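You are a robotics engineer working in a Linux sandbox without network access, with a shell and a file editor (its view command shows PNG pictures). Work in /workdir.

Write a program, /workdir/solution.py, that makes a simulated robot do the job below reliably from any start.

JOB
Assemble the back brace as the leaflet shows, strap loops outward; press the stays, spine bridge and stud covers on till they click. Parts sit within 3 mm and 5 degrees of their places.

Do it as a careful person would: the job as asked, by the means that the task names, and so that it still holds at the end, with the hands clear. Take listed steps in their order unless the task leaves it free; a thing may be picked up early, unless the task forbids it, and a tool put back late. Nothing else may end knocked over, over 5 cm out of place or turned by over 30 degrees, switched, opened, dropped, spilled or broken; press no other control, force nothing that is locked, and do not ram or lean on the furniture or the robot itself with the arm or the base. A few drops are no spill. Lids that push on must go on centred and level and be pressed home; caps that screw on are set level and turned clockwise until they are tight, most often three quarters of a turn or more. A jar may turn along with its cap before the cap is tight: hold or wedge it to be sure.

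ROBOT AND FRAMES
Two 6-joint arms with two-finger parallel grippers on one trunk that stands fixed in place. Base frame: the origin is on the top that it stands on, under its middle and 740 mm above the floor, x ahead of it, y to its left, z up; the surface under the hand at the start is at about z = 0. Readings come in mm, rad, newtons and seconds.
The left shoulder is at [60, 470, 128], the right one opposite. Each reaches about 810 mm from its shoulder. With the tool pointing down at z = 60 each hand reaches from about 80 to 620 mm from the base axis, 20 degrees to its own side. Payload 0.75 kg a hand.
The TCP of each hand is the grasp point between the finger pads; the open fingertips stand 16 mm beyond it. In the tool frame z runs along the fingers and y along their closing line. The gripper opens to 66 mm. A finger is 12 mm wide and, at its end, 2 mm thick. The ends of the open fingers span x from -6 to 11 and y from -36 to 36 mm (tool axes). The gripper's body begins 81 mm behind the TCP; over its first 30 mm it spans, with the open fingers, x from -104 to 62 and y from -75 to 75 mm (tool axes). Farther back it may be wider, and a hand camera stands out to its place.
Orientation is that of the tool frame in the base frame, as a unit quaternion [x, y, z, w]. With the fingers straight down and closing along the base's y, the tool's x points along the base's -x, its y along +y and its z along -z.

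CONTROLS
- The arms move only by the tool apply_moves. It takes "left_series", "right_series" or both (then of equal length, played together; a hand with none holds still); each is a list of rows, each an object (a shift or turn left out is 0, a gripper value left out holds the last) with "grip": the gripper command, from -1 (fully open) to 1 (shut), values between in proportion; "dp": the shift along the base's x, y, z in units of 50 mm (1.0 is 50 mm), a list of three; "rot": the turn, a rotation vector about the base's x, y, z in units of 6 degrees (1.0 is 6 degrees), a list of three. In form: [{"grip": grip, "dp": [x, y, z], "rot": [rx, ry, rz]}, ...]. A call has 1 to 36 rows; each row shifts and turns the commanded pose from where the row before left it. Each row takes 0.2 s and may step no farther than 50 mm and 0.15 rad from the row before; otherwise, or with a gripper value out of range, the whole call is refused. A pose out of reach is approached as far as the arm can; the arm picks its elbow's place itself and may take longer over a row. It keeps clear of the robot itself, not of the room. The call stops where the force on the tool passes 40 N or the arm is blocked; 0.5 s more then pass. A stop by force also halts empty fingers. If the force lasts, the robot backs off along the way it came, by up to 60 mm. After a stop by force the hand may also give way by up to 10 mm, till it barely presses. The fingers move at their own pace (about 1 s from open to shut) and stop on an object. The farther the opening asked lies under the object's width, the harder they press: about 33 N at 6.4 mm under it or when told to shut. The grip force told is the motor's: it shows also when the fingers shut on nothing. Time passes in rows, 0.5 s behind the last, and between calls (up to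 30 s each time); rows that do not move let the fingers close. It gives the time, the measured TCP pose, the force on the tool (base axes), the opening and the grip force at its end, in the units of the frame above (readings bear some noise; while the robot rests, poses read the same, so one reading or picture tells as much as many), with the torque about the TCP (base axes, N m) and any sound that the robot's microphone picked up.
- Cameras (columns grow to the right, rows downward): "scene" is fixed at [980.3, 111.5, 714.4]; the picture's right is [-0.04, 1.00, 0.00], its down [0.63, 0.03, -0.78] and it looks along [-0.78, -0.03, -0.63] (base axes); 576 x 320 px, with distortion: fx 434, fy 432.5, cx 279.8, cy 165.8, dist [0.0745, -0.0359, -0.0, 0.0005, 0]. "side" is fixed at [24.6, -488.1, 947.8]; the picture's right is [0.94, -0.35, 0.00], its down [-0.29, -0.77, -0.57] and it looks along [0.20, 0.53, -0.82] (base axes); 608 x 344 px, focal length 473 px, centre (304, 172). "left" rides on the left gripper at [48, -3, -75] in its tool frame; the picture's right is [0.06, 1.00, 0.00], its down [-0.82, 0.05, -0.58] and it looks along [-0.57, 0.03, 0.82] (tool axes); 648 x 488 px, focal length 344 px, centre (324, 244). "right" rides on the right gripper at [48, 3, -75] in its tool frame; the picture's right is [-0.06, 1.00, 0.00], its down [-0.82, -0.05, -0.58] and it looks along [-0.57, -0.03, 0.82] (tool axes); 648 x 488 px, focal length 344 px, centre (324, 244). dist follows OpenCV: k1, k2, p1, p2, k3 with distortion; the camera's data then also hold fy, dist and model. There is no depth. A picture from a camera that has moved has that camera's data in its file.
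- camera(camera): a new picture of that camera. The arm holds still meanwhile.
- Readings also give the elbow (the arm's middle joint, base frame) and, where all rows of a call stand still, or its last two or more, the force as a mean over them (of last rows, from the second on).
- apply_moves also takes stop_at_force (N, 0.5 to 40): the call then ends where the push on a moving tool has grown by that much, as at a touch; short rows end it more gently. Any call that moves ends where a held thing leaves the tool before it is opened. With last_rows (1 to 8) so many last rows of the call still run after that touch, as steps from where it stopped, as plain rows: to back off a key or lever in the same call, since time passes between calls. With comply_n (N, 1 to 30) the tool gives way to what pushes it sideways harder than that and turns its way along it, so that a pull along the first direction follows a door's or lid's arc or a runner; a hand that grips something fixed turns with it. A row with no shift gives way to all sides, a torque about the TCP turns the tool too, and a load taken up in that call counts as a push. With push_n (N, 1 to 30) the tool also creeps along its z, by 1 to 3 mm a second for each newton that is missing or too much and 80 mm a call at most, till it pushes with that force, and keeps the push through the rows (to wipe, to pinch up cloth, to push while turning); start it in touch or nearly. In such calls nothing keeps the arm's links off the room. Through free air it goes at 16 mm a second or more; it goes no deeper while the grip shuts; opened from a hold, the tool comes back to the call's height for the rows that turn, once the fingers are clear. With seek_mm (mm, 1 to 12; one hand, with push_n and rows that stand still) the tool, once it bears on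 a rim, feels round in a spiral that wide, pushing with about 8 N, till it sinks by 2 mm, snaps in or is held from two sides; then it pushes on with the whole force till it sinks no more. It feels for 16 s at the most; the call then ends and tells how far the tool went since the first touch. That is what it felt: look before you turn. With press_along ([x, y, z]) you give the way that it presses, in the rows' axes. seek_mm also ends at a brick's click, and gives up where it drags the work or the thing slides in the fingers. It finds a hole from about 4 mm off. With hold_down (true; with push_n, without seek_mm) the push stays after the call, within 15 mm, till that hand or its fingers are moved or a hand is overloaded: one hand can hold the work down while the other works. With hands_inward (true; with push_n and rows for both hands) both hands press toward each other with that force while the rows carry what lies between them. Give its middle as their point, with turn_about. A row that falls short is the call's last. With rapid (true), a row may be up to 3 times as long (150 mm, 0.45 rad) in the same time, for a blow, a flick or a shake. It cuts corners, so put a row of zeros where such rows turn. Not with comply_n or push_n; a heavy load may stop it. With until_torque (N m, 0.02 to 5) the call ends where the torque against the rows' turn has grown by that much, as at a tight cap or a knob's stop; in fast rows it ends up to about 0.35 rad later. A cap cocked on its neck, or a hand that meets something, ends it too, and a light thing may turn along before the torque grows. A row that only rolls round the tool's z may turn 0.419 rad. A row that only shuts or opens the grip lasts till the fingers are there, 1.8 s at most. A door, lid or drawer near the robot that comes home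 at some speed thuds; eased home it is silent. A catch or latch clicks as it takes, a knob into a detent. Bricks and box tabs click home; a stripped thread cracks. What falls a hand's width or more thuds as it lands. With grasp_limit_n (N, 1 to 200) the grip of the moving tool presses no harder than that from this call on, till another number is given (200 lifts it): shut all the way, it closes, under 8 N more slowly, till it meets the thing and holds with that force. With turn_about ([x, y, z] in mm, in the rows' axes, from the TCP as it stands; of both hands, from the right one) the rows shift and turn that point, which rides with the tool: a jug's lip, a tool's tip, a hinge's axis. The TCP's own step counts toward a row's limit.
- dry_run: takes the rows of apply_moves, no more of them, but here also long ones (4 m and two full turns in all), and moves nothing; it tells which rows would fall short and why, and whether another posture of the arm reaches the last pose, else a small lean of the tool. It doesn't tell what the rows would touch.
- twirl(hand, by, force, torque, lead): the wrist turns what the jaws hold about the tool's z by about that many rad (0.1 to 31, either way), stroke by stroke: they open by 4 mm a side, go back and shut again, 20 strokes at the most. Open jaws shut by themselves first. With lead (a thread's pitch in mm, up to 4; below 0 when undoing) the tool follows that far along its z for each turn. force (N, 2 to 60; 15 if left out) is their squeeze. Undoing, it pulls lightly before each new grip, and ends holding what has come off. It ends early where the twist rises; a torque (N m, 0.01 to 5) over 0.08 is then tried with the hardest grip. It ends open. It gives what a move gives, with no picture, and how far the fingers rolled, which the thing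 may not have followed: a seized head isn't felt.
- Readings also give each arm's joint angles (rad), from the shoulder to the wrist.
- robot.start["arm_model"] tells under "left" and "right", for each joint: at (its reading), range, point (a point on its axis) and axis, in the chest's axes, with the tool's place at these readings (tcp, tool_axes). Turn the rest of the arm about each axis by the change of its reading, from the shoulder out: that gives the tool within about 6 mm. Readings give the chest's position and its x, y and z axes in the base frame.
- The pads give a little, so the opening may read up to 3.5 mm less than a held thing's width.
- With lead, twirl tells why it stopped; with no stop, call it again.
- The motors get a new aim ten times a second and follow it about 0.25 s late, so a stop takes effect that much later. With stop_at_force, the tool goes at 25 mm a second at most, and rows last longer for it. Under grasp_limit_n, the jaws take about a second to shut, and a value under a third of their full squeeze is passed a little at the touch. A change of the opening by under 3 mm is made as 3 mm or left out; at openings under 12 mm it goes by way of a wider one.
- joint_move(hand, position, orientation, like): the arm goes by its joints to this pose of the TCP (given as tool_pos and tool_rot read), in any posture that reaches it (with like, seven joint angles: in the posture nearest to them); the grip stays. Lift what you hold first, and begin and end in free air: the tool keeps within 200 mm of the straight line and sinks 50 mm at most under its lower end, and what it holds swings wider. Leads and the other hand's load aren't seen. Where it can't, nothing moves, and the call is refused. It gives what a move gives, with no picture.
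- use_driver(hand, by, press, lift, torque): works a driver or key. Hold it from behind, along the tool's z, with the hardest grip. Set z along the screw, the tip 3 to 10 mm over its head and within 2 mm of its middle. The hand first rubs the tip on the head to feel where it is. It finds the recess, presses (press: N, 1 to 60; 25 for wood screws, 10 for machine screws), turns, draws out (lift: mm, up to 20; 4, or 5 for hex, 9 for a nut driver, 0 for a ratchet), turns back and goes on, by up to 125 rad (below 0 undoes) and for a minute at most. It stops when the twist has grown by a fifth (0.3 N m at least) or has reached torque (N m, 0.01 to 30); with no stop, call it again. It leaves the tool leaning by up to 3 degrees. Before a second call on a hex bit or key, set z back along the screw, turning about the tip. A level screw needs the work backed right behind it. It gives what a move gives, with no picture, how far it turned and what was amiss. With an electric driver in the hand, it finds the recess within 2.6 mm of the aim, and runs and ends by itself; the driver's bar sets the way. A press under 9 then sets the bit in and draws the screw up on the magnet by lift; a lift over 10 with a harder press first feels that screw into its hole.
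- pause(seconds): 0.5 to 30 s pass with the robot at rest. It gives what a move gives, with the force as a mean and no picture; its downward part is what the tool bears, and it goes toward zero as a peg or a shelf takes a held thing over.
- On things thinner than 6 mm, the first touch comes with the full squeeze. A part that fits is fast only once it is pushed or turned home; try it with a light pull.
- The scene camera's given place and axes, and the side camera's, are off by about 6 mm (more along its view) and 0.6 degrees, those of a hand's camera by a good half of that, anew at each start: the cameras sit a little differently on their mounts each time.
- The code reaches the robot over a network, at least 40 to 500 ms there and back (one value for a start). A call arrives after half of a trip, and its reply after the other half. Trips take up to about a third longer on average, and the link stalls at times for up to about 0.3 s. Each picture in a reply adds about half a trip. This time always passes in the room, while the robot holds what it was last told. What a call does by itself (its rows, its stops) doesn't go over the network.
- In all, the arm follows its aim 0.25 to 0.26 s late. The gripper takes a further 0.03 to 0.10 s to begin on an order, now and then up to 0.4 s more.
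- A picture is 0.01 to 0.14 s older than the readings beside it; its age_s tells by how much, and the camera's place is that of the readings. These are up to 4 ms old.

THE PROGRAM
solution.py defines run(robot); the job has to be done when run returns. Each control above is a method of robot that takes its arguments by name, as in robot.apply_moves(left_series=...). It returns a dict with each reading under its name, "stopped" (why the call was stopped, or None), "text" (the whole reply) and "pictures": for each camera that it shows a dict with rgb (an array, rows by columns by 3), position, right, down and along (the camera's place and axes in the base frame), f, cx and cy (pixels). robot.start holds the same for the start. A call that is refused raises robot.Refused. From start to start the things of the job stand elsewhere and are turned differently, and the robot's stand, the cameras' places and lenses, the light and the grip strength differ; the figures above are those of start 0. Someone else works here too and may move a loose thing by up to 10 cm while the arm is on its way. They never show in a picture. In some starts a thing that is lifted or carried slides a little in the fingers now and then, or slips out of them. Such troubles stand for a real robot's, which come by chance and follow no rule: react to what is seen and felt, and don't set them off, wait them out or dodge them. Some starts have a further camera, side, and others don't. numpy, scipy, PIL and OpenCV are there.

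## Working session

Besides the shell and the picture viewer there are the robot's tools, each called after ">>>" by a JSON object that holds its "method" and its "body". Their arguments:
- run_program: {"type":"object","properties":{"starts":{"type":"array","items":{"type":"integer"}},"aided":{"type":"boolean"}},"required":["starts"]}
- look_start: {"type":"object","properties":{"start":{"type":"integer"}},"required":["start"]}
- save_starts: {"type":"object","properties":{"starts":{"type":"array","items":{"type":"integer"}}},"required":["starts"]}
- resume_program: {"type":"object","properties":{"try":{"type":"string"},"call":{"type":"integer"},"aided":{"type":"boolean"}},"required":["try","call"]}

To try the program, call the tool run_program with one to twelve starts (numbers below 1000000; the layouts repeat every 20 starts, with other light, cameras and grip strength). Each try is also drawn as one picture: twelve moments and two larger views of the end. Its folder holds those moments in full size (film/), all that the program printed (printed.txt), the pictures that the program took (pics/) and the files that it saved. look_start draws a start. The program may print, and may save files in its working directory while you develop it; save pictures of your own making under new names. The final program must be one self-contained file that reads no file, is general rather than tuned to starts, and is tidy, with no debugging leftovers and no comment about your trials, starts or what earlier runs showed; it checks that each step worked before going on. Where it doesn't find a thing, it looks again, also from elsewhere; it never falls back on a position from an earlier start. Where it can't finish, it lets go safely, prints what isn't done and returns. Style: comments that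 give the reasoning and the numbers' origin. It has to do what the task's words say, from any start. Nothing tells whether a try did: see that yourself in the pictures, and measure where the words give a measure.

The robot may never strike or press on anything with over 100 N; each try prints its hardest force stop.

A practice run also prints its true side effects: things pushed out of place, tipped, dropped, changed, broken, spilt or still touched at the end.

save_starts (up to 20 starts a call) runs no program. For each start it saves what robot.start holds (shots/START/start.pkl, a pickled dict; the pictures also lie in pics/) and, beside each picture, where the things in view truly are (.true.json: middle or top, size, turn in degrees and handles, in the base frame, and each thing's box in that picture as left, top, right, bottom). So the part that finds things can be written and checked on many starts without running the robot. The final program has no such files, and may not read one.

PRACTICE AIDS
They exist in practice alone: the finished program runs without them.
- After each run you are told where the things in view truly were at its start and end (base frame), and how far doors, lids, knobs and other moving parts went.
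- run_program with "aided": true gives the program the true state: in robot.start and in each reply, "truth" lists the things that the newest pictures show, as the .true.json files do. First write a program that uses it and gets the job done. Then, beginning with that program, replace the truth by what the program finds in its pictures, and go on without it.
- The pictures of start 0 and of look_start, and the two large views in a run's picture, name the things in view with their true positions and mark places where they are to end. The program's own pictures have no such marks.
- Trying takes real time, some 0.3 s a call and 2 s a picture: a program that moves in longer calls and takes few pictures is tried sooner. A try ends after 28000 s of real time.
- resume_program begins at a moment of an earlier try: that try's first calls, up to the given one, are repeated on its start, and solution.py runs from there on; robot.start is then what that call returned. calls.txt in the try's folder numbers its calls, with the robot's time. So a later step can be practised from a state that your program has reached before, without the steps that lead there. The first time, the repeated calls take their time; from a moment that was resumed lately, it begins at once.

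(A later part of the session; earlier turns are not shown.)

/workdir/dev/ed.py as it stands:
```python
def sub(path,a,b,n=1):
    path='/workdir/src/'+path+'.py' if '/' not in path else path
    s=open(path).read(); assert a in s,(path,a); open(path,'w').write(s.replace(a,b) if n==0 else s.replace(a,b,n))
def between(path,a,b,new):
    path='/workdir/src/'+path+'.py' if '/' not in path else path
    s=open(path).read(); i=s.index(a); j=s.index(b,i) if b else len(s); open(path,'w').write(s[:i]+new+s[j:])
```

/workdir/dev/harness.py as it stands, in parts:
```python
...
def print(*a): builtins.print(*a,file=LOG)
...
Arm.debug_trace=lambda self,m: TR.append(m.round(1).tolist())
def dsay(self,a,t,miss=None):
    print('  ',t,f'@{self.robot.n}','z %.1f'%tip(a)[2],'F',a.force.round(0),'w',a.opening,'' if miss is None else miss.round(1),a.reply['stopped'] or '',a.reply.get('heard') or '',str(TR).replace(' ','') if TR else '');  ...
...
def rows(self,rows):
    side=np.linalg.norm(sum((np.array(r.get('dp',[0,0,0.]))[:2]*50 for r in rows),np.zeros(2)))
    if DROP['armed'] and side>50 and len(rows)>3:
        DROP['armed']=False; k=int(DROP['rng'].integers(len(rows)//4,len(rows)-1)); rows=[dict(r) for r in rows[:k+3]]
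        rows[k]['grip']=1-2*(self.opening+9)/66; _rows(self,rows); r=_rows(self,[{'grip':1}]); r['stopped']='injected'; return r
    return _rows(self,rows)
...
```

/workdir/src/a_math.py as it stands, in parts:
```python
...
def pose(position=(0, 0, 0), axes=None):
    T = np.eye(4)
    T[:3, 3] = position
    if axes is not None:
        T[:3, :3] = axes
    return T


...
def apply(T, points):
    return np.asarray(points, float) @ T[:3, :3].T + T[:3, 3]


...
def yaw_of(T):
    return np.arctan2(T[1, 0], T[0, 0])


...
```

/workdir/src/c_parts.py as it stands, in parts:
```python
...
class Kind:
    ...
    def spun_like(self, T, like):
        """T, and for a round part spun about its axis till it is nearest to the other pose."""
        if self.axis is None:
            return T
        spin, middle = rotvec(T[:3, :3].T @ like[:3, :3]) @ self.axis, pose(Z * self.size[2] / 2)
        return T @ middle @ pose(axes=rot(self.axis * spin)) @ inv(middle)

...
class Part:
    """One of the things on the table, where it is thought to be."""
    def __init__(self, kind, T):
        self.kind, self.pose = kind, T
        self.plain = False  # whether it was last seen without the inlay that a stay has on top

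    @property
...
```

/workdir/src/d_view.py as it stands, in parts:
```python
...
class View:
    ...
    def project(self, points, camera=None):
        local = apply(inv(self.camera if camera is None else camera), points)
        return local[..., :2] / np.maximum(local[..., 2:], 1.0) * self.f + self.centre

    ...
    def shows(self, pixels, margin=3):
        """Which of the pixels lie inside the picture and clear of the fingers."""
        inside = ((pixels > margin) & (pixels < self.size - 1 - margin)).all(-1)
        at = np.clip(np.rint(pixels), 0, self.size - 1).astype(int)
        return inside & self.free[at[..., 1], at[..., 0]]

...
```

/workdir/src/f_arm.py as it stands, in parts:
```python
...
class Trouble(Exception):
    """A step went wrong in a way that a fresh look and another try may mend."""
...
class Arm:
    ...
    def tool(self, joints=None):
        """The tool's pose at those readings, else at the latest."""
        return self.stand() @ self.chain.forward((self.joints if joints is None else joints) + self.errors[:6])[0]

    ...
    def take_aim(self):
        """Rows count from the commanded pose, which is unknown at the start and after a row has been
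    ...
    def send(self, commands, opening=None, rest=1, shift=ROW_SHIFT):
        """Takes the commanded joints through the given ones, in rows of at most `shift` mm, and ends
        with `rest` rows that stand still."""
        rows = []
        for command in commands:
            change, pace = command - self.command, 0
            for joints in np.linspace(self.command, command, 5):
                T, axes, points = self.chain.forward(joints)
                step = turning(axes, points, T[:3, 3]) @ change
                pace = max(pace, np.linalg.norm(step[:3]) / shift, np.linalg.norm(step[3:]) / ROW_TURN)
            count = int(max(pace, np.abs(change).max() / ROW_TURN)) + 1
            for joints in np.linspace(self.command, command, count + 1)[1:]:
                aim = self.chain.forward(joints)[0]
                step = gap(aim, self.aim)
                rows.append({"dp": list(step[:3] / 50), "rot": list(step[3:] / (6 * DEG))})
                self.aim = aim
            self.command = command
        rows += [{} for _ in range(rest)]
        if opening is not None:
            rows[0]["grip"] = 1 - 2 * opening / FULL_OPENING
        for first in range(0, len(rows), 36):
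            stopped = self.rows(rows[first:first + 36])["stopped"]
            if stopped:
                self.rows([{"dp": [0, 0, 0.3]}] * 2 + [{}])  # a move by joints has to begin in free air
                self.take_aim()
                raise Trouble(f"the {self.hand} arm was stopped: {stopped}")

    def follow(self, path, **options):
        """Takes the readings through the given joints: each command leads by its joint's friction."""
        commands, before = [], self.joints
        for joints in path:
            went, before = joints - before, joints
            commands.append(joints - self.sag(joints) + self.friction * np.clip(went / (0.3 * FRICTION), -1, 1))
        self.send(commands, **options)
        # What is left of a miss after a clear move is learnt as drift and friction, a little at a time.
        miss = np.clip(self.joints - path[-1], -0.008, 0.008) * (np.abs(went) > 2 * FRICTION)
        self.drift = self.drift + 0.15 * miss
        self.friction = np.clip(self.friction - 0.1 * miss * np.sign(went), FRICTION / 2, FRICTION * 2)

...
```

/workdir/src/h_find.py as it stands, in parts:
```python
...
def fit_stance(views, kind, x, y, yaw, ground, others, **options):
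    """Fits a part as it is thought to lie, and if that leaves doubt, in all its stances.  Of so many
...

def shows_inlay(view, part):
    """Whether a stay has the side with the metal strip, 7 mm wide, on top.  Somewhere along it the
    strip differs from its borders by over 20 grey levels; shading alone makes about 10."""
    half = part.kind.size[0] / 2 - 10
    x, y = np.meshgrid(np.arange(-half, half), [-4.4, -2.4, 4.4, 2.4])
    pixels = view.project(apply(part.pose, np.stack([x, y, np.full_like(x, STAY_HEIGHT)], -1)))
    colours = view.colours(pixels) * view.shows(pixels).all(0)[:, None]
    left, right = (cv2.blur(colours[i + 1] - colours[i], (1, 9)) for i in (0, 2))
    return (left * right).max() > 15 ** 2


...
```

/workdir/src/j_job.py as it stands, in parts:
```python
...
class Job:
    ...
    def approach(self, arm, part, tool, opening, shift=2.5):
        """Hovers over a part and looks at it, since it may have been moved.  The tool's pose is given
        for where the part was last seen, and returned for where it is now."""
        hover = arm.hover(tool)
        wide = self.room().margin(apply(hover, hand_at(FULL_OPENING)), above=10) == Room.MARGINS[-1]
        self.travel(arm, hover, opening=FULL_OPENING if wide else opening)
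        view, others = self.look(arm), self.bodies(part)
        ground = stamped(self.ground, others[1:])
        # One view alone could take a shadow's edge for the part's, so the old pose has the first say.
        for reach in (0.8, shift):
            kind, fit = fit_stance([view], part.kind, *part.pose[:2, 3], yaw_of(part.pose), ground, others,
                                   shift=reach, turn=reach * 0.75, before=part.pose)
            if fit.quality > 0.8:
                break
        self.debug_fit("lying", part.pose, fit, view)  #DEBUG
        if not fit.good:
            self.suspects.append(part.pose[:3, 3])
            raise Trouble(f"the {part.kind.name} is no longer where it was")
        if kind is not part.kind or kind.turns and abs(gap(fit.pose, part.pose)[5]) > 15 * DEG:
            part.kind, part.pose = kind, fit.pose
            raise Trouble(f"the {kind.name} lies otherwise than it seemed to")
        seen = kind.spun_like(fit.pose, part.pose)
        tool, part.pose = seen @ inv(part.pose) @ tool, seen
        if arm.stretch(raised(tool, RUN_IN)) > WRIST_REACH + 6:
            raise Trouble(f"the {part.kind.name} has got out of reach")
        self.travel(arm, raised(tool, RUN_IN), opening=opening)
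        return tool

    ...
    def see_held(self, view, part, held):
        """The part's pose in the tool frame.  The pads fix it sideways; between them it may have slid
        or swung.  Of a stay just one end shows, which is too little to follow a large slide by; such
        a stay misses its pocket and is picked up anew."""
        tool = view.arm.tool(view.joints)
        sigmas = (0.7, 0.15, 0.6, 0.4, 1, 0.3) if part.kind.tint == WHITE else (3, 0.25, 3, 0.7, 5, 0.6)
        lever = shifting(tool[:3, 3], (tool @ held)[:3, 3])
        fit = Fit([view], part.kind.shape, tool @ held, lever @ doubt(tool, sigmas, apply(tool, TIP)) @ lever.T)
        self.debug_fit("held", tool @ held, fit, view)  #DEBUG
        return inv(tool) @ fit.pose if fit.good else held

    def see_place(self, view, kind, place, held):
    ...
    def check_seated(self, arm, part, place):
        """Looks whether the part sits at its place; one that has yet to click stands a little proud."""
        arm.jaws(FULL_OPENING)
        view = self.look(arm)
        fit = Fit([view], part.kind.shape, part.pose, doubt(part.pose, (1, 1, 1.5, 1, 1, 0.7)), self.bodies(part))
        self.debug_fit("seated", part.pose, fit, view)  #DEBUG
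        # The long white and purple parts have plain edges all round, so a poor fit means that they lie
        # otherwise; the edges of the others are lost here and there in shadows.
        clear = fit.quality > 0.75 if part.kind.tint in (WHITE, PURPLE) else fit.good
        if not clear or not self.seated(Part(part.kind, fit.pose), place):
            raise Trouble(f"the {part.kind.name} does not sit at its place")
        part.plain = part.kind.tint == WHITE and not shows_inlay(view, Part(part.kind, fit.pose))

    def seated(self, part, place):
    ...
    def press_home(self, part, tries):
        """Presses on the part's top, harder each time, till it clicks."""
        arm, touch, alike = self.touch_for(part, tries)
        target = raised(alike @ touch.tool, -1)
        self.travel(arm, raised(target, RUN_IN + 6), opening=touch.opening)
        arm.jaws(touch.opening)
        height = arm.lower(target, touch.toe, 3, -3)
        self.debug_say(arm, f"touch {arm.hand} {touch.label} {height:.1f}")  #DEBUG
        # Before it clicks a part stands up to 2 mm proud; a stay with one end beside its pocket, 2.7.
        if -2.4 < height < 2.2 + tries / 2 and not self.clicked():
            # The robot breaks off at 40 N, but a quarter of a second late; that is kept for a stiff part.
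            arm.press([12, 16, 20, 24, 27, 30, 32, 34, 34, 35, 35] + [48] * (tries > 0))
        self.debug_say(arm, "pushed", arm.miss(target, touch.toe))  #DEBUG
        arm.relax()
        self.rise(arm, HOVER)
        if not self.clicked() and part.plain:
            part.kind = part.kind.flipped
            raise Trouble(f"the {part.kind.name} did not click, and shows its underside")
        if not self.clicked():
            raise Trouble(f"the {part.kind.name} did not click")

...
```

```bash
cd /workdir; cat dev/tscore.py | head -40; cd dev; PYTHONPATH=. python - <<'E'
from ed import *
between('f_arm','''        for first in range(0, len(rows), 36):''','''    def follow(self''','''        for first in range(0, len(rows), 36):
            stopped = self.rows(rows[first:first + 36])["stopped"]
            if stopped:
                self.back_off(f"was stopped: {stopped}")
        # An overload can also reset the commanded pose without a word.  The arm is then far from where
        # it should be, although it bears much less than the 22 N that it takes to bend it by 25 mm.
        lag = np.linalg.norm(gap(self.tool(self.command + self.sag(self.command)), self.tool())[:3])
        self.debug_lag(lag)  #DEBUG
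        if lag > 25 and np.linalg.norm(self.force) < 10:
            self.back_off("is not where it was sent")

    def back_off(self, reason):
        self.rows([{"dp": [0, 0, 0.3]}] * 2 + [{}])  # a move by joints has to begin in free air
        self.take_aim()
        raise Trouble(f"the {self.hand} arm {reason}")

''')
sub('/workdir/dev/harness.py','''def dsay(''','''Arm.debug_lag=lambda self,lag: lag>14 and np.linalg.norm(self.force)<10 and print('   lag',f'@{self.robot.n}',round(lag),self.force.round())
def dsay(''')
# inlay
sub('c_parts','''        self.plain = False  # whether it was last seen without the inlay that a stay has on top
''','''        self.plain = kind.tint == WHITE  # a stay is so till the metal strip on its top has been seen
''')
sub('h_find','''def shows_inlay(view, part):
    """Whether a stay has the side with the metal strip, 7 mm wide, on top.  Somewhere along it the
    strip differs from its borders by over 20 grey levels; shading alone makes about 10."""
    half = part.kind.size[0] / 2 - 10
    x, y = np.meshgrid(np.arange(-half, half), [-4.4, -2.4, 4.4, 2.4])
    pixels = view.project(apply(part.pose, np.stack([x, y, np.full_like(x, STAY_HEIGHT)], -1)))
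    colours = view.colours(pixels) * view.shows(pixels).all(0)[:, None]
    left, right = (cv2.blur(colours[i + 1] - colours[i], (1, 9)) for i in (0, 2))
    return (left * right).max() > 15 ** 2
''','''def seek_strip(view, part, T):
    """Notes it if a stay at pose T shows its metal strip, which is 7 mm wide.  Under the hand, which
    it mirrors, the strip differs from its borders by over 20 grey levels; shading makes about 10."""
    if part.plain and not part.kind.turned:
        half = part.kind.size[0] / 2 - 10
        x, y = np.meshgrid(np.arange(-half, half), [-4.4, -2.4, 4.4, 2.4])
        pixels = view.project(apply(T, np.stack([x, y, np.full_like(x, STAY_HEIGHT)], -1)))
        colours = view.colours(pixels) * view.shows(pixels).all(0)[:, None]
        left, right = (cv2.blur(colours[i + 1] - colours[i], (1, 9)) for i in (0, 2))
        part.plain = (left * right).max() < 15 ** 2
''')
sub('j_job','''        part.plain = part.kind.tint == WHITE and not shows_inlay(view, Part(part.kind, fit.pose))
''','''        seek_strip(view, part, fit.pose)
''')
sub('j_job','''        seen = kind.spun_like(fit.pose, part.pose)
''','''        seek_strip(view, part, fit.pose)
        seen = kind.spun_like(fit.pose, part.pose)
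''')
sub('j_job','''        return inv(tool) @ fit.pose if fit.good else held
''','''        held = inv(tool) @ fit.pose if fit.good else held
        seek_strip(view, part, tool @ held)
        if part.plain:
            part.kind = part.kind.flipped
            raise Trouble(f"the {part.kind.name} shows its underside")
        return held
''')
sub('j_job','''[48] * (tries > 0))''','''[48] * (tries > 0 and not part.plain))''')
between('j_job','''        # One view alone could take a shadow''','''        self.debug_fit("lying"''','''        # One view alone could take a shadow's edge for the part's, so the old pose has the first say,
        # and one far from it counts only if it fits clearly.
        fits = []
        for reach in (0.8, 2.5, 7):
            fits.append(fit_stance([view], part.kind, *part.pose[:2, 3], yaw_of(part.pose), ground, others,
                                   shift=reach, turn=min(reach * 0.75, 4), before=part.pose))
            if fits[-1][1].quality > 0.8:
                break
        else:
            fits.pop()
        kind, fit = fits[-1]
''')
E
grep -n "shift=6.0\|def approach" ../src/j_job.py
```

```text
import sys,time; sys.path.insert(0,'/workdir/dev')
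from exp import *
import truth,core
KINDS={k.name:k for k,_ in STEPS}; KINDS['lace pulley']=PULLEY
def surveys():
    out=[]
    for d in sorted(glob.glob('/workdir/runs/0[23]*')):
        d=d.split('/')[-1]
        if not os.path.exists(f'/workdir/runs/{d}/views.pkl'): continue
        try: D=pickle.load(open(f'/workdir/runs/{d}/views.pkl','rb'))
        except Exception: continue
        idx=[i for i,j in enumerate(D['views']) if j.get('survey')]
        if len(idx)<10 or D.get('offset',0)>10 or idx[0]>9: continue
        n=int(d.split('start')[1])
        if n in [o[1] for o in out]: continue
        out.append((d,n,idx[:10]))
    return out
if __name__=='__main__':
    data=[]
    for d,n,idx in surveys()+[('030_start9',9,list(range(117,127)))]:
        vs,D=loadviews(d); 
        bodies=D['views'][idx[-1]+1]['bodies']; vs=[vs[i] for i in idx]
        points,logs,source=seen_from_above(vs,15.0)
        tall=tall_things(D['stands'][0],[(60,470,0),(60,-470,0)],find_basket(vs))
        parts=[(nm,T) for nm,T in bodies]
        if d=='030_start8': parts=[p for p in parts if p[1][0,3]<120 and p[1][1,3]<360 or 'stay' not in p[0]]+[('long stay',level(25,365,17)),('short stay',level(25,321,17))]
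        if idx[0]==117: parts+=[('pulley carrier',level(8,108,22,30*DEG))]
        data.append((d,logs,source,tall,parts)); print(d,len(parts),end='; ')
    pickle.dump(data,open('/tmp/maps.pkl','wb'))
222:    def approach(self, arm, part, tool, opening, shift=2.5):
304:        self.approach(arm, part, pose(went) @ target, touch.opening, shift=6.0)
```

```bash
cd /workdir && wc -l src/*.py && cat src/j_job.py
```

```text
    11 src/0_head.py
    83 src/a_math.py
   124 src/b_shape.py
   246 src/c_parts.py
   195 src/d_view.py
    38 src/e_fingers.py
   424 src/f_arm.py
   119 src/g_room.py
   322 src/h_find.py
   178 src/i_plan.py
   561 src/j_job.py
  2301 total

# ----------------------------------------------------------------------------------------------
# The job.
# ----------------------------------------------------------------------------------------------

ORIGIN = np.eye(4)
TRIES = 12  # for each step
CARRYING = 14.0  # mm a row; a part that falls out at this pace does not roll far
# Where to aim on the next try if a part has come down on top of its guide.  The guides take in
# misses of about 1.3 mm, and the arm's scatter alone makes a second try at the middle worthwhile.
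RETRIES = 1.2 * np.array([(0, 0), (0, 0), (1, 0), (-1, 0), (0, 1), (0, -1), (2, 0), (-2, 0), (0, 0)])


class Job:
    """What is known of the work, and the steps that get it done."""

    def __init__(self, robot):
        self.robot = robot  #DEBUG
        self.arms = [Arm(robot, hand) for hand in ("left", "right")]
        self.random = np.random.default_rng(1)
        self.ground = stamped(np.zeros(MAP_CELLS, np.float32), [(JIG, ORIGIN), (PANEL, ORIGIN)])
        self.tall = np.zeros(MAP_CELLS, np.float32)
        self.panel = ORIGIN  # it has up to a millimetre of play in its jig
        self.loose, self.fitted = [], {}  # fitted: the part for each finished step's number
        self.suspects = []  # spots at which a part was thought to be but could not be taken
        self.busy = self.arms[0]  # the arm that need not be parked

    # What is where.

    def parts(self, but=None):
        return [part for part in self.loose + list(self.fitted.values()) if part is not but]

    def undone(self):
        return [number for number in range(len(STEPS)) if number not in self.fitted]

    def bodies(self, but=None):
        return [(PANEL, self.panel)] + [part.body for part in self.parts(but)]

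    def room(self, but=None, daring=False):
        """Daring takes 2 mm off all sides of the low things, which a finger can slide down along."""
        heights = stamped(self.ground, [part.body for part in self.parts(but)])
        return Room(np.maximum(cv2.erode(heights, np.ones((5, 5))) if daring else heights, self.tall))

    def look(self, arm):
        view = arm.look()
        self.debug_view(view)  #DEBUG
        return view

    # Getting about.

    def park(self, arm):
        """High over the arm's own end of the table, out of the other one's way."""
        tool = arm.base @ pose((230, arm.side * 400, 260), leaning(-arm.side * 20 * DEG))
        arm.follow([arm.solve(tool)], opening=FULL_OPENING)

    def use(self, arm):
        """Only one hand is over the work at a time."""
        if self.busy is not arm:
            self.withdraw(self.busy)
            self.park(self.busy)
        self.busy = arm

    def off_mast(self, arm, T):
        """T, moved ahead till the hand can turn all round without meeting the mast."""
        x, y, _ = apply(inv(arm.stand()), T[:3, 3])
        return pose(X * max(np.sqrt(max(190 ** 2 - y ** 2, 0)) - x, 0)) @ T

    def rise(self, arm, height):
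        """The first 20 mm are straight up, out of whatever is round the fingers."""
        now = arm.tool()
        if apply(now, TIP)[2] < height - 3:
            first = arm.straight(arm.overhead(now, min(height, apply(now, TIP)[2] + 20)), pitch=7)
            arm.follow(first + [arm.solve(arm.overhead(now, height), first[-1])], rest=0, shift=20.0)

    def withdraw(self, arm):
        """Up and away from the mast: from there the hand can go anywhere."""
        self.rise(arm, 150)
        clear = arm.overhead(self.off_mast(arm, arm.tool()), 150)
        if np.linalg.norm(gap(clear, arm.tool())[:2]) > 5:
            arm.slide(clear, rest=0)

    def travel(self, arm, goal, load=np.zeros((0, 3)), opening=None):
        """Takes the hand to the goal on the lowest level on which the way is free, so that a part
        that slips out has not far to fall.  The load is points of that part, in the tool frame."""
        self.use(arm)
        room, now = self.room(), arm.tool()
        points = np.vstack([hand_at(max(arm.opening, opening or 0)), load])
        last = arm.solve(goal)
        for height, detour in itertools.product((55, 80, 125, 150, 180, 220), (False, True)):
            up, over = (arm.overhead(T, height) for T in (now, goal))
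            path = [arm.solve(up, arm.joints), arm.solve(over, last)]
            if detour:
                path[1:1] = [arm.solve(arm.overhead(self.off_mast(arm, T), height), near)
                             for T, near in zip((up, over), path)]
            stations = [arm.tool(joints) for a, b in zip(path, path[1:])
                        for joints in np.linspace(a, b, int(np.abs(b - a).max() / 0.02) + 2)]
            # The way has to be as clear as its ends are.
            ends = min(room.margin(apply(T, points), above=10) for T in (up, over))
            within = all(arm.chain.within(joints, 0.03) for joints in path[1:-1])
            if ends and within and all(room.margin(apply(T, points), above=10) >= ends for T in stations):
                break
        self.debug_say(arm, f"travel {height} {detour}") if height > 55 or detour else None  #DEBUG
        self.rise(arm, height)
        lower = gap(over, goal)[2] > 2
        arm.follow(path[1:], opening=opening, rest=1 if lower else 2, shift=CARRYING if len(load) else ROW_SHIFT)
        if arm.astray:
            arm.take_aim()
            arm.follow(path[-1:], rest=2)
        if lower:
            arm.slide(goal, rest=2)

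    # Calibrating and surveying.

    def sight_panel(self, view):
        """Lets the arm learn from a view, if it shows enough of the panel."""
        fit, camera = view.arm.sight(view)
        if fit.seen > 50 and fit.support > 0.7:
            view.arm.learn(view, fit, camera)

    def telling_view(self, arm, like):
        """Of 60 poses from which the camera sees the panel, the one that tells most about the arm."""
        options = []
        for _ in range(5000):
            yaw, pitch, roll = self.random.uniform((-170, -20, -25), (60, 35, 25))
            x, y, distance = self.random.uniform((-50, -20, 160), (30, 80, 260))
            axes = leaning(arm.side * yaw * DEG, pitch * DEG) @ rot(X * roll * DEG)
            # The middle of the strip that the fingers leave free lies 14 degrees off the tool's axis.
            eye = np.array([x, arm.side * y, PANEL_TOP]) - axes @ unit([-0.25, 0, 1]) * distance
            tool = pose(eye - axes @ arm.finger_mount[:3, 3], axes)
            if tool[2, 3] > 95 and -190 < tool[0, 3] < 20 and arm.reaches(tool):
                joints = arm.solve(tool)
                camera, rates = arm.camera(joints)
                pixels = Edges(like, PANEL, ORIGIN, camera=camera).rates(camera[:3, 3])[:, :6]
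                information = pixels.T @ pixels
                information = np.linalg.solve(np.eye(6) + information @ arm.UNEXPLAINED, information)
                gain = np.linalg.slogdet(np.eye(6) + information @ rates @ arm.covariance @ rates.T)[1]
                options.append((gain * (len(pixels) > 150), joints))
            if len(options) == 60:
                break
        return max(options, key=lambda option: option[0])[1]

    def calibrate(self, arm):
        """Finds the panel, and learns the arm's errors from six more views of it."""
        self.use(arm)
        for x, y, yaw in ((340, 100, 55), (300, 170, 90), (340, 170, 20), (240, 100, 40), (320, 300, 90)):
            tool = arm.base @ pose((x, arm.side * y, 215), leaning(-arm.side * yaw * DEG, 5 * DEG))
            arm.follow([arm.solve(tool)], rest=2)
            view = self.look(arm)
            found = find_panel(view)
            if found:
                break
        else:
            raise Trouble("the panel is not to be seen")
        panel = view.camera @ inv(found[1])
        arm.base = inv(level(*panel[:2, 3], 0, yaw_of(panel))) @ arm.base
        arm.learn(view, *found)
        for _ in range(6):
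            arm.follow([self.telling_view(arm, view)], rest=2)
            view = self.look(arm)
            self.sight_panel(view)

    def sweep(self, arm, variation=np.zeros(2)):
        """Five views that cover the arm's half of the table; each shows a strip 145 mm wide."""
        self.use(arm)
        self.withdraw(arm)
        views = []
        for y, z, pitch in ((110, 205, 8), (190, 235, 0), (300, 235, 0), (410, 235, 0), (520, 235, 0)):
            spot = np.array([295, y, z]) + np.r_[variation, 0]
            tool = arm.base @ pose(spot * [1, arm.side, 1], leaning(-arm.side * 90 * DEG, pitch * DEG))
            arm.follow([arm.solve(tool)], opening=FULL_OPENING, rest=2)
            views.append(self.look(arm))
            self.debug_mark(survey=True)  #DEBUG
        return views

    def take_stock(self, views):
        """Finds everything afresh, beginning where it was last seen or was meant to go."""
        shoulders = [arm.chain.shoulder for arm in self.arms]
        self.tall = tall_things(self.arms[0].stand(), shoulders, find_basket(views))

        def refit(part, *sigmas):
            spot = part.pose[:3, 3]
            others = around(self.parts(part), spot)
            return Fit(nearest(views, spot), part.kind.shape, part.pose, doubt(part.pose, sigmas), others)

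        def missed(part):
            """Whether a fitted part that no catch holds is not seen, although nothing covers it."""
            under = any(other.top > part.top + 3 and covered(part.pose[:3, 3], other) for other in self.fitted.values())
            return not (part.kind.clicks or under or refit(part, 0.7, 0.7, 0.3, 0.3, 0.3, 0.5).good)

        doubted = [number for number, part in self.fitted.items() if missed(part)]
        wanted = [STEPS[number][0] for number in self.undone() + doubted]
        search = Search(views, wanted, list(self.fitted.values()), self.suspects)
        for part in self.loose:
            search.offer(part.kind, refit(part, 2, 2, 0.2, 0.2, 0.2, 2))
        for kind, place in (STEPS[number] for number in self.undone()[:1]):
            search.offer(kind, refit(Part(kind, self.panel @ place), 4, 1.5, kind.entry / 4, 1, 2, 1.5))
        self.loose = search.found
        # The arms' feet have bright rims, and what lay so close to one would be out of reach anyway.
        feet = [(drum(*arm.shoulder()[:2], 150, 100), ORIGIN) for arm in self.arms]
        search.comb(stamped(self.ground, self.bodies()[1:]), stamped(self.tall, feet) > 8)
        # A fitted part may merely lie in shadow.  It has come off only if one too many lies about.
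        for number in doubted:
            kind = STEPS[number][0]
            needed = sum(STEPS[other][0] is kind for other in self.undone())
            if sum(part.kind.upright is kind for part in self.loose) > needed:
                del self.fitted[number]
        self.debug_stock()  #DEBUG

    def survey(self, views=()):
        """Looks the table over, and again from farther out and in for as long as a part is missing."""
        for ahead in (0, 80, -60):
            if ahead or not views:
                variation = self.random.uniform((-20, 0), (20, 50)) + [ahead, 0]
                arms = sorted(self.arms, key=lambda arm: arm is not self.busy)
                views = [*views] + [view for arm in arms for view in self.sweep(arm, variation)]
            self.take_stock(views)
            if len(self.loose) == len(self.undone()):
                break

    # Taking a part.

    def approach(self, arm, part, tool, opening, shift=2.5):
        """Hovers over a part and looks at it, since it may have been moved.  The tool's pose is given
        for where the part was last seen, and returned for where it is now."""
        hover = arm.hover(tool)
        wide = self.room().margin(apply(hover, hand_at(FULL_OPENING)), above=10) == Room.MARGINS[-1]
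        self.travel(arm, hover, opening=FULL_OPENING if wide else opening)
        view, others = self.look(arm), self.bodies(part)
        ground = stamped(self.ground, others[1:])
        # One view alone could take a shadow's edge for the part's, so the old pose has the first say,
        # and one far from it counts only if it fits clearly.
        fits = []
        for reach in (0.8, 2.5, 7):
            fits.append(fit_stance([view], part.kind, *part.pose[:2, 3], yaw_of(part.pose), ground, others,
                                   shift=reach, turn=min(reach * 0.75, 4), before=part.pose))
            if fits[-1][1].quality > 0.8:
                break
        else:
            fits.pop()
        kind, fit = fits[-1]
        self.debug_fit("lying", part.pose, fit, view)  #DEBUG
        if not fit.good:
            self.suspects.append(part.pose[:3, 3])
            raise Trouble(f"the {part.kind.name} is no longer where it was")
        if kind is not part.kind or kind.turns and abs(gap(fit.pose, part.pose)[5]) > 15 * DEG:
            part.kind, part.pose = kind, fit.pose
            raise Trouble(f"the {kind.name} lies otherwise than it seemed to")
        seek_strip(view, part, fit.pose)
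        seen = kind.spun_like(fit.pose, part.pose)
        tool, part.pose = seen @ inv(part.pose) @ tool, seen
        if arm.stretch(raised(tool, RUN_IN)) > WRIST_REACH + 6:
            raise Trouble(f"the {part.kind.name} has got out of reach")
        self.travel(arm, raised(tool, RUN_IN), opening=opening)
        return tool

    def check_width(self, arm, grip, part):
        if not -4 < arm.opening - grip.width < 1:  # the pads give by up to 3.5 mm
            raise Trouble(f"the {part.kind.name} is not between the fingers")

    def pick(self, part, transfer):
        """Returns the part's pose in the tool frame."""
        arm, grip = transfer.arm, transfer.grip
        opening = grip.opening + (5 if transfer.margin == Room.MARGINS[-1] else 0)
        part.pose = transfer.start
        target = self.approach(arm, part, transfer.start @ grip.tool, opening)
        for _ in range(3):  # a joint may stick on the way down and take the fingers aside
            miss = arm.settle(target)
            self.debug_say(arm, "down", miss)  #DEBUG
            if np.hypot(*miss[:2]) < 2 or miss[2] < -3:
                break
        if np.abs(miss).max() > 3:
            raise Trouble(f"the fingers met something on the way down to the {part.kind.name}")
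        arm.jaws(0)
        self.debug_say(arm, "shut")  #DEBUG
        if arm.opening < 2:
            self.suspects.append(part.pose[:3, 3])
        self.check_width(arm, grip, part)
        # Shutting brings the part into the middle between the pads, and square with them.
        off = gap(inv(arm.tool()) @ target @ inv(grip.tool), inv(grip.tool))
        return nudged(inv(grip.tool), off * [1, 0, 1, 0, 1, 0])

    def drag(self, part, room):
        """Draws a part into the open under the fingertips."""
        found = plan_drag(self.arms, part, room)
        if not found:
            self.suspects.append(part.pose[:3, 3])
            raise Trouble(f"the fingers cannot get at the {part.kind.name}")
        (arm, touch, alike), shift = found
        self.debug_say(arm, f"drag {touch.label} {shift}")  #DEBUG
        target = self.approach(arm, part, alike @ touch.tool, touch.opening)
        arm.jaws(touch.opening)
        arm.lower(raised(target, -1), touch.toe)
        start, joints = arm.tool(), arm.joints
        # The soft arm trails its command as it drags, so the command may go well past the end.
        for share in np.arange(0, 1.7, 5 / np.linalg.norm(shift)):
            joints = arm.solve(pose(shift * share) @ start, joints)
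            arm.push(joints, 8)
            went = gap(arm.tool(), start)[:3] * [1, 1, 0]
            self.debug_say(arm, "dragged", went)  #DEBUG
            if went @ shift > shift @ shift:
                break
        arm.relax()
        part.pose = pose(went) @ part.pose
        self.approach(arm, part, pose(went) @ target, touch.opening, shift=6.0)

    # Putting it on.

    def see_held(self, view, part, held):
        """The part's pose in the tool frame.  The pads fix it sideways; between them it may have slid
        or swung.  Of a stay just one end shows, which is too little to follow a large slide by; such
        a stay misses its pocket and is picked up anew."""
        tool = view.arm.tool(view.joints)
        sigmas = (0.7, 0.15, 0.6, 0.4, 1, 0.3) if part.kind.tint == WHITE else (3, 0.25, 3, 0.7, 5, 0.6)
        lever = shifting(tool[:3, 3], (tool @ held)[:3, 3])
        fit = Fit([view], part.kind.shape, tool @ held, lever @ doubt(tool, sigmas, apply(tool, TIP)) @ lever.T)
        self.debug_fit("held", tool @ held, fit, view)  #DEBUG
        held = inv(tool) @ fit.pose if fit.good else held
        seek_strip(view, part, tool @ held)
        if part.plain:
            part.kind = part.kind.flipped
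            raise Trouble(f"the {part.kind.name} shows its underside")
        return held

    def see_place(self, view, kind, place, held):
        """How what carries a place is shifted: the carrier under a pulley, else the panel."""
        play = doubt(self.panel, (0.8, 0.8, 0.2, 0.05, 0.05, 0.3))
        fit = Fit([view], PANEL, self.panel, play, self.bodies()[1:] + [held])
        self.debug_fit("panel", self.panel, fit, view, False)  #DEBUG
        if fit.seen > 30 and fit.support > 0.7:
            self.panel = level(*fit.pose[:2, 3], 0, yaw_of(fit.pose))
        if kind is not PULLEY:
            return self.panel
        number = next(n for n, (other, T) in enumerate(STEPS) if other is CARRIER and T[1, 3] == place[1, 3])
        carrier, seat = self.fitted[number], self.panel @ STEPS[number][1]
        play = doubt(seat, (0.6, 0.6, 0.2, 0.2, 0.1, 0.5))
        fit = Fit([view], CARRIER.shape, seat, play, self.bodies(carrier) + [held])
        self.debug_fit("carrier", seat, fit, view, False)  #DEBUG
        carrier.pose = level(*fit.pose[:2, 3], seat[2, 3], yaw_of(fit.pose)) if fit.good else seat
        return carrier.pose @ inv(STEPS[number][1])

    def let_go(self, arm, grip):
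        arm.relax()
        arm.jaws(grip.opening)
        self.rise(arm, HOVER)

    def lay_over(self, arm, kind, T):
        """Takes the top of a standing part along an arc to the ground, bearing on it lightly so that
        its foot stays where it is and it turns between the pads."""
        start, joints = arm.tool(), arm.joints
        for share in np.linspace(0, 1, 13):
            joints = arm.solve(pose(swing(kind, T, share)) @ start, joints)
            arm.push(joints, 5)
            self.debug_say(arm, "swung", arm.miss(pose(swing(kind, T, share)) @ start, TIP))  #DEBUG

    def put(self, part, transfer, held, final):
        """Lowers the part onto its guide, or onto a free spot, and lets go of it there."""
        arm, grip, kind = transfer.arm, transfer.grip, part.kind
        entry, end = kind.entry if final else 0, transfer.end
        self.travel(arm, raised(end @ inv(held), entry + RUN_IN), apply(held, kind.shape.hull))
        self.forget_clicks()
        for retry in RETRIES if final else RETRIES[:2]:
            self.check_width(arm, grip, part)
            if not kind.turned:  # at so large a lean there is no room to make up for a swing in the fingers
                view = self.look(arm)
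                held = self.see_held(view, part, held)
            if final:
                end = self.see_place(view, kind, transfer.end, (kind.shape, arm.tool() @ held)) @ transfer.end
            along = 2.5 if kind.tint == WHITE else 1  # a stay's pocket takes in more that way, and it is seen less well
            target = end @ pose((retry[0] * along, retry[1], 0)) @ inv(held)
            if arm.stretch(raised(target, entry + RUN_IN)) > WRIST_REACH + 6 or tilt_of(held @ grip.tool) > 15 * DEG:
                raise Trouble(f"the {kind.name} has slid too far in the fingers")
            # The fingertips stop short of the ground if the part sits higher in them than planned.
            stop = max(grip.drop + (apply(grip.tool, grip.toe) - apply(inv(held), grip.toe))[2], 0) if grip.drop else 0
            height = arm.lower(target, held[:3, 3], entry, stop)
            self.debug_say(arm, f"lowered {height:.1f}")  #DEBUG
            if height < max(min(entry / 2, 5), stop + 3):
                if kind is kind.upright.flipped and tilt_of(end) > 60 * DEG:
                    self.lay_over(arm, kind, end)
                part.pose = end
                return self.let_go(arm, grip)
            arm.slide(raised(target, entry + RUN_IN), rest=2, shift=12.0)
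        raise Trouble(f"the {kind.name} would not go on")

    def carry(self, part, transfer, final):
        """A part that is still in the hand when something goes wrong is laid back where it was."""
        arm, grip = transfer.arm, transfer.grip
        held = self.pick(part, transfer)
        self.loose.remove(part)
        try:
            self.put(part, transfer, held, final)
        except Trouble:
            if 3 < arm.opening < grip.opening - 2:
                self.travel(arm, raised(part.pose @ inv(held), RUN_IN), apply(held, part.kind.shape.hull))
                arm.lower(part.pose @ inv(held), stop=grip.drop and 1)
                self.let_go(arm, grip)
            raise
        finally:
            self.loose.append(part)

    def check_seated(self, arm, part, place):
        """Looks whether the part sits at its place; one that has yet to click stands a little proud."""
        arm.jaws(FULL_OPENING)
        view = self.look(arm)
        fit = Fit([view], part.kind.shape, part.pose, doubt(part.pose, (1, 1, 1.5, 1, 1, 0.7)), self.bodies(part))
        self.debug_fit("seated", part.pose, fit, view)  #DEBUG
        # The long white and purple parts have plain edges all round, so a poor fit means that they lie
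        # otherwise; the edges of the others are lost here and there in shadows.
        clear = fit.quality > 0.75 if part.kind.tint in (WHITE, PURPLE) else fit.good
        if not clear or not self.seated(Part(part.kind, fit.pose), place):
            raise Trouble(f"the {part.kind.name} does not sit at its place")
        seek_strip(view, part, fit.pose)

    def seated(self, part, place):
        """Whether the part is down on its guides, which then hold it well within the 3 mm and 5 degrees."""
        if part.kind.turned:
            return False
        beside, above = part.kind.misfit(part.pose, self.panel @ place)
        # A stay rides on its pocket's wall when it is 2.5 mm out; what is on a pin cannot be so far out.
        return beside < (2.5 if part.kind.tint == WHITE else 3.5) and above < (5 if part.kind.clicks else 3.5)

    def touch_for(self, part, tries):
        found = plan_touch(self.arms, part, self.room(), self.varied(touches_for(part.kind), tries))
        if not found:
            raise Trouble(f"the fingers cannot get on top of the {part.kind.name}")
        return found

    def press_home(self, part, tries):
        """Presses on the part's top, harder each time, till it clicks."""
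        arm, touch, alike = self.touch_for(part, tries)
        target = raised(alike @ touch.tool, -1)
        self.travel(arm, raised(target, RUN_IN + 6), opening=touch.opening)
        arm.jaws(touch.opening)
        height = arm.lower(target, touch.toe, 3, -3)
        self.debug_say(arm, f"touch {arm.hand} {touch.label} {height:.1f}")  #DEBUG
        # Before it clicks a part stands up to 2 mm proud; a stay with one end beside its pocket, 2.7.
        if -2.4 < height < 2.2 + tries / 2 and not self.clicked():
            # The robot breaks off at 40 N, but a quarter of a second late; that is kept for a stiff part.
            arm.press([12, 16, 20, 24, 27, 30, 32, 34, 34, 35, 35] + [48] * (tries > 0 and not part.plain))
        self.debug_say(arm, "pushed", arm.miss(target, touch.toe))  #DEBUG
        arm.relax()
        self.rise(arm, HOVER)
        if not self.clicked() and part.plain:
            part.kind = part.kind.flipped
            raise Trouble(f"the {part.kind.name} did not click, and shows its underside")
        if not self.clicked():
            raise Trouble(f"the {part.kind.name} did not click")

    def forget_clicks(self):
        for arm in self.arms:
            arm.clicks = 0

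    def clicked(self):
        return any(arm.clicks for arm in self.arms)

    def varied(self, grips, tries):
        """What went wrong once is tried in another way."""
        for grip in grips:
            grip.cost += self.random.uniform(0, 2 * tries)
        return grips

    def choose(self, kind, place):
        """A part that already lies at the place goes first, then one that has fallen onto the panel
        and is in the way.  Else parts from the left go to the places on the left, which come first."""
        def claim(part):
            distance = np.linalg.norm(gap(part.pose, place)[:2])
            return -min(distance, 15), (np.abs(part.pose[:2, 3]) < 130).all(), part.pose[1, 3]

        parts = [part for part in self.loose if part.kind.upright is kind]
        if not parts:
            raise Trouble(f"no {kind.name} is to be seen")
        return max(parts, key=claim)

    def fit_part(self, number, tries):
        """Brings a part to that step's place, by as many transfers as it takes, and presses it home."""
        kind, place = STEPS[number]
        part = self.choose(kind, place)
        if self.seated(part, place):  # so says the survey, from afar
            arm, touch, alike = self.touch_for(part, tries)
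            self.travel(arm, arm.hover(alike @ touch.tool))
            self.check_seated(arm, part, place)
        for _ in range(8):
            if self.seated(part, place):
                break
            room = self.room(part, daring=tries > 3)
            transfer, final = plan(self.arms, part, place, room, self.varied(grips_for(part.kind), tries))
            self.debug_plan(number, part, transfer, final)  #DEBUG
            if transfer is None:
                self.drag(part, room)
            elif final and part.kind.turned:
                self.carry(part, transfer, False)
                part.kind, part.pose = part.kind.turned, part.pose @ inv(part.kind.release)
            else:
                self.carry(part, transfer, final)
                if final:
                    self.check_seated(transfer.arm, part, place)
        else:
            raise Trouble(f"the {kind.name} could not be brought to its place")
        if kind.clicks:
            part.pose = self.panel @ place
            if not self.clicked():  # a soft catch takes as the part is set down
                self.press_home(part, tries)
            self.forget_clicks()
        self.loose.remove(part)
        self.fitted[number] = part

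    def begin(self):
        """Calibrates both arms and finds the parts."""
        for arm in self.arms:
            self.park(arm)
        views = []
        for arm in self.arms:
            self.calibrate(arm)
            for view in self.sweep(arm):
                self.sight_panel(view)
                views.append(view)
        for view in views:
            view.camera = view.arm.camera(view.joints)[0]
        self.survey(views)

    def step(self, number, tries):
        """Does that step, and first any before it that turn out to have come undone."""
        # The covers will hide the pulleys, so all is looked over once more before they go on.
        if tries or STEPS[number][0] is COVER and STEPS[number - 1][0] is PULLEY:
            self.survey()
        while number not in self.fitted:
            self.fit_part(self.undone()[0], tries)

    def persist(self, task, attempt):
        """Makes attempts, each told how many went before it, till one gets through."""
        for tries in range(TRIES):
            try:
                if tries:
                    self.free_hand()
                return attempt(tries)
            except (Trouble, ValueError) as trouble:  # the latter if a pose cannot be worked out
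                print(f"Trouble in {task}: {trouble}.")
        raise Trouble(f"{task} failed {TRIES} times")

    def free_hand(self):
        self.busy.relax()
        self.busy.jaws(min(self.busy.opening + RELEASE, FULL_OPENING))

    def finish(self):
        """Lets go, takes the hand clear of the work and tells what is left to do."""
        for move in (self.free_hand, lambda: self.withdraw(self.busy), lambda: self.park(self.busy)):
            with contextlib.suppress(Trouble, ValueError):
                move()
        left = [f"{STEPS[number][0].name} (step {number + 1})" for number in self.undone()]
        print("Not fitted: " + ", ".join(left) + "." if left else "The brace is assembled.")


def run(robot):
    job = Job(robot)
    try:
        job.persist("the first look", lambda tries: job.begin())
        for number in range(len(STEPS)):
            job.persist(f"step {number + 1}", functools.partial(job.step, number))
    except Trouble as trouble:
        print(f"Giving up: {trouble}.")
    finally:
        job.finish()
```

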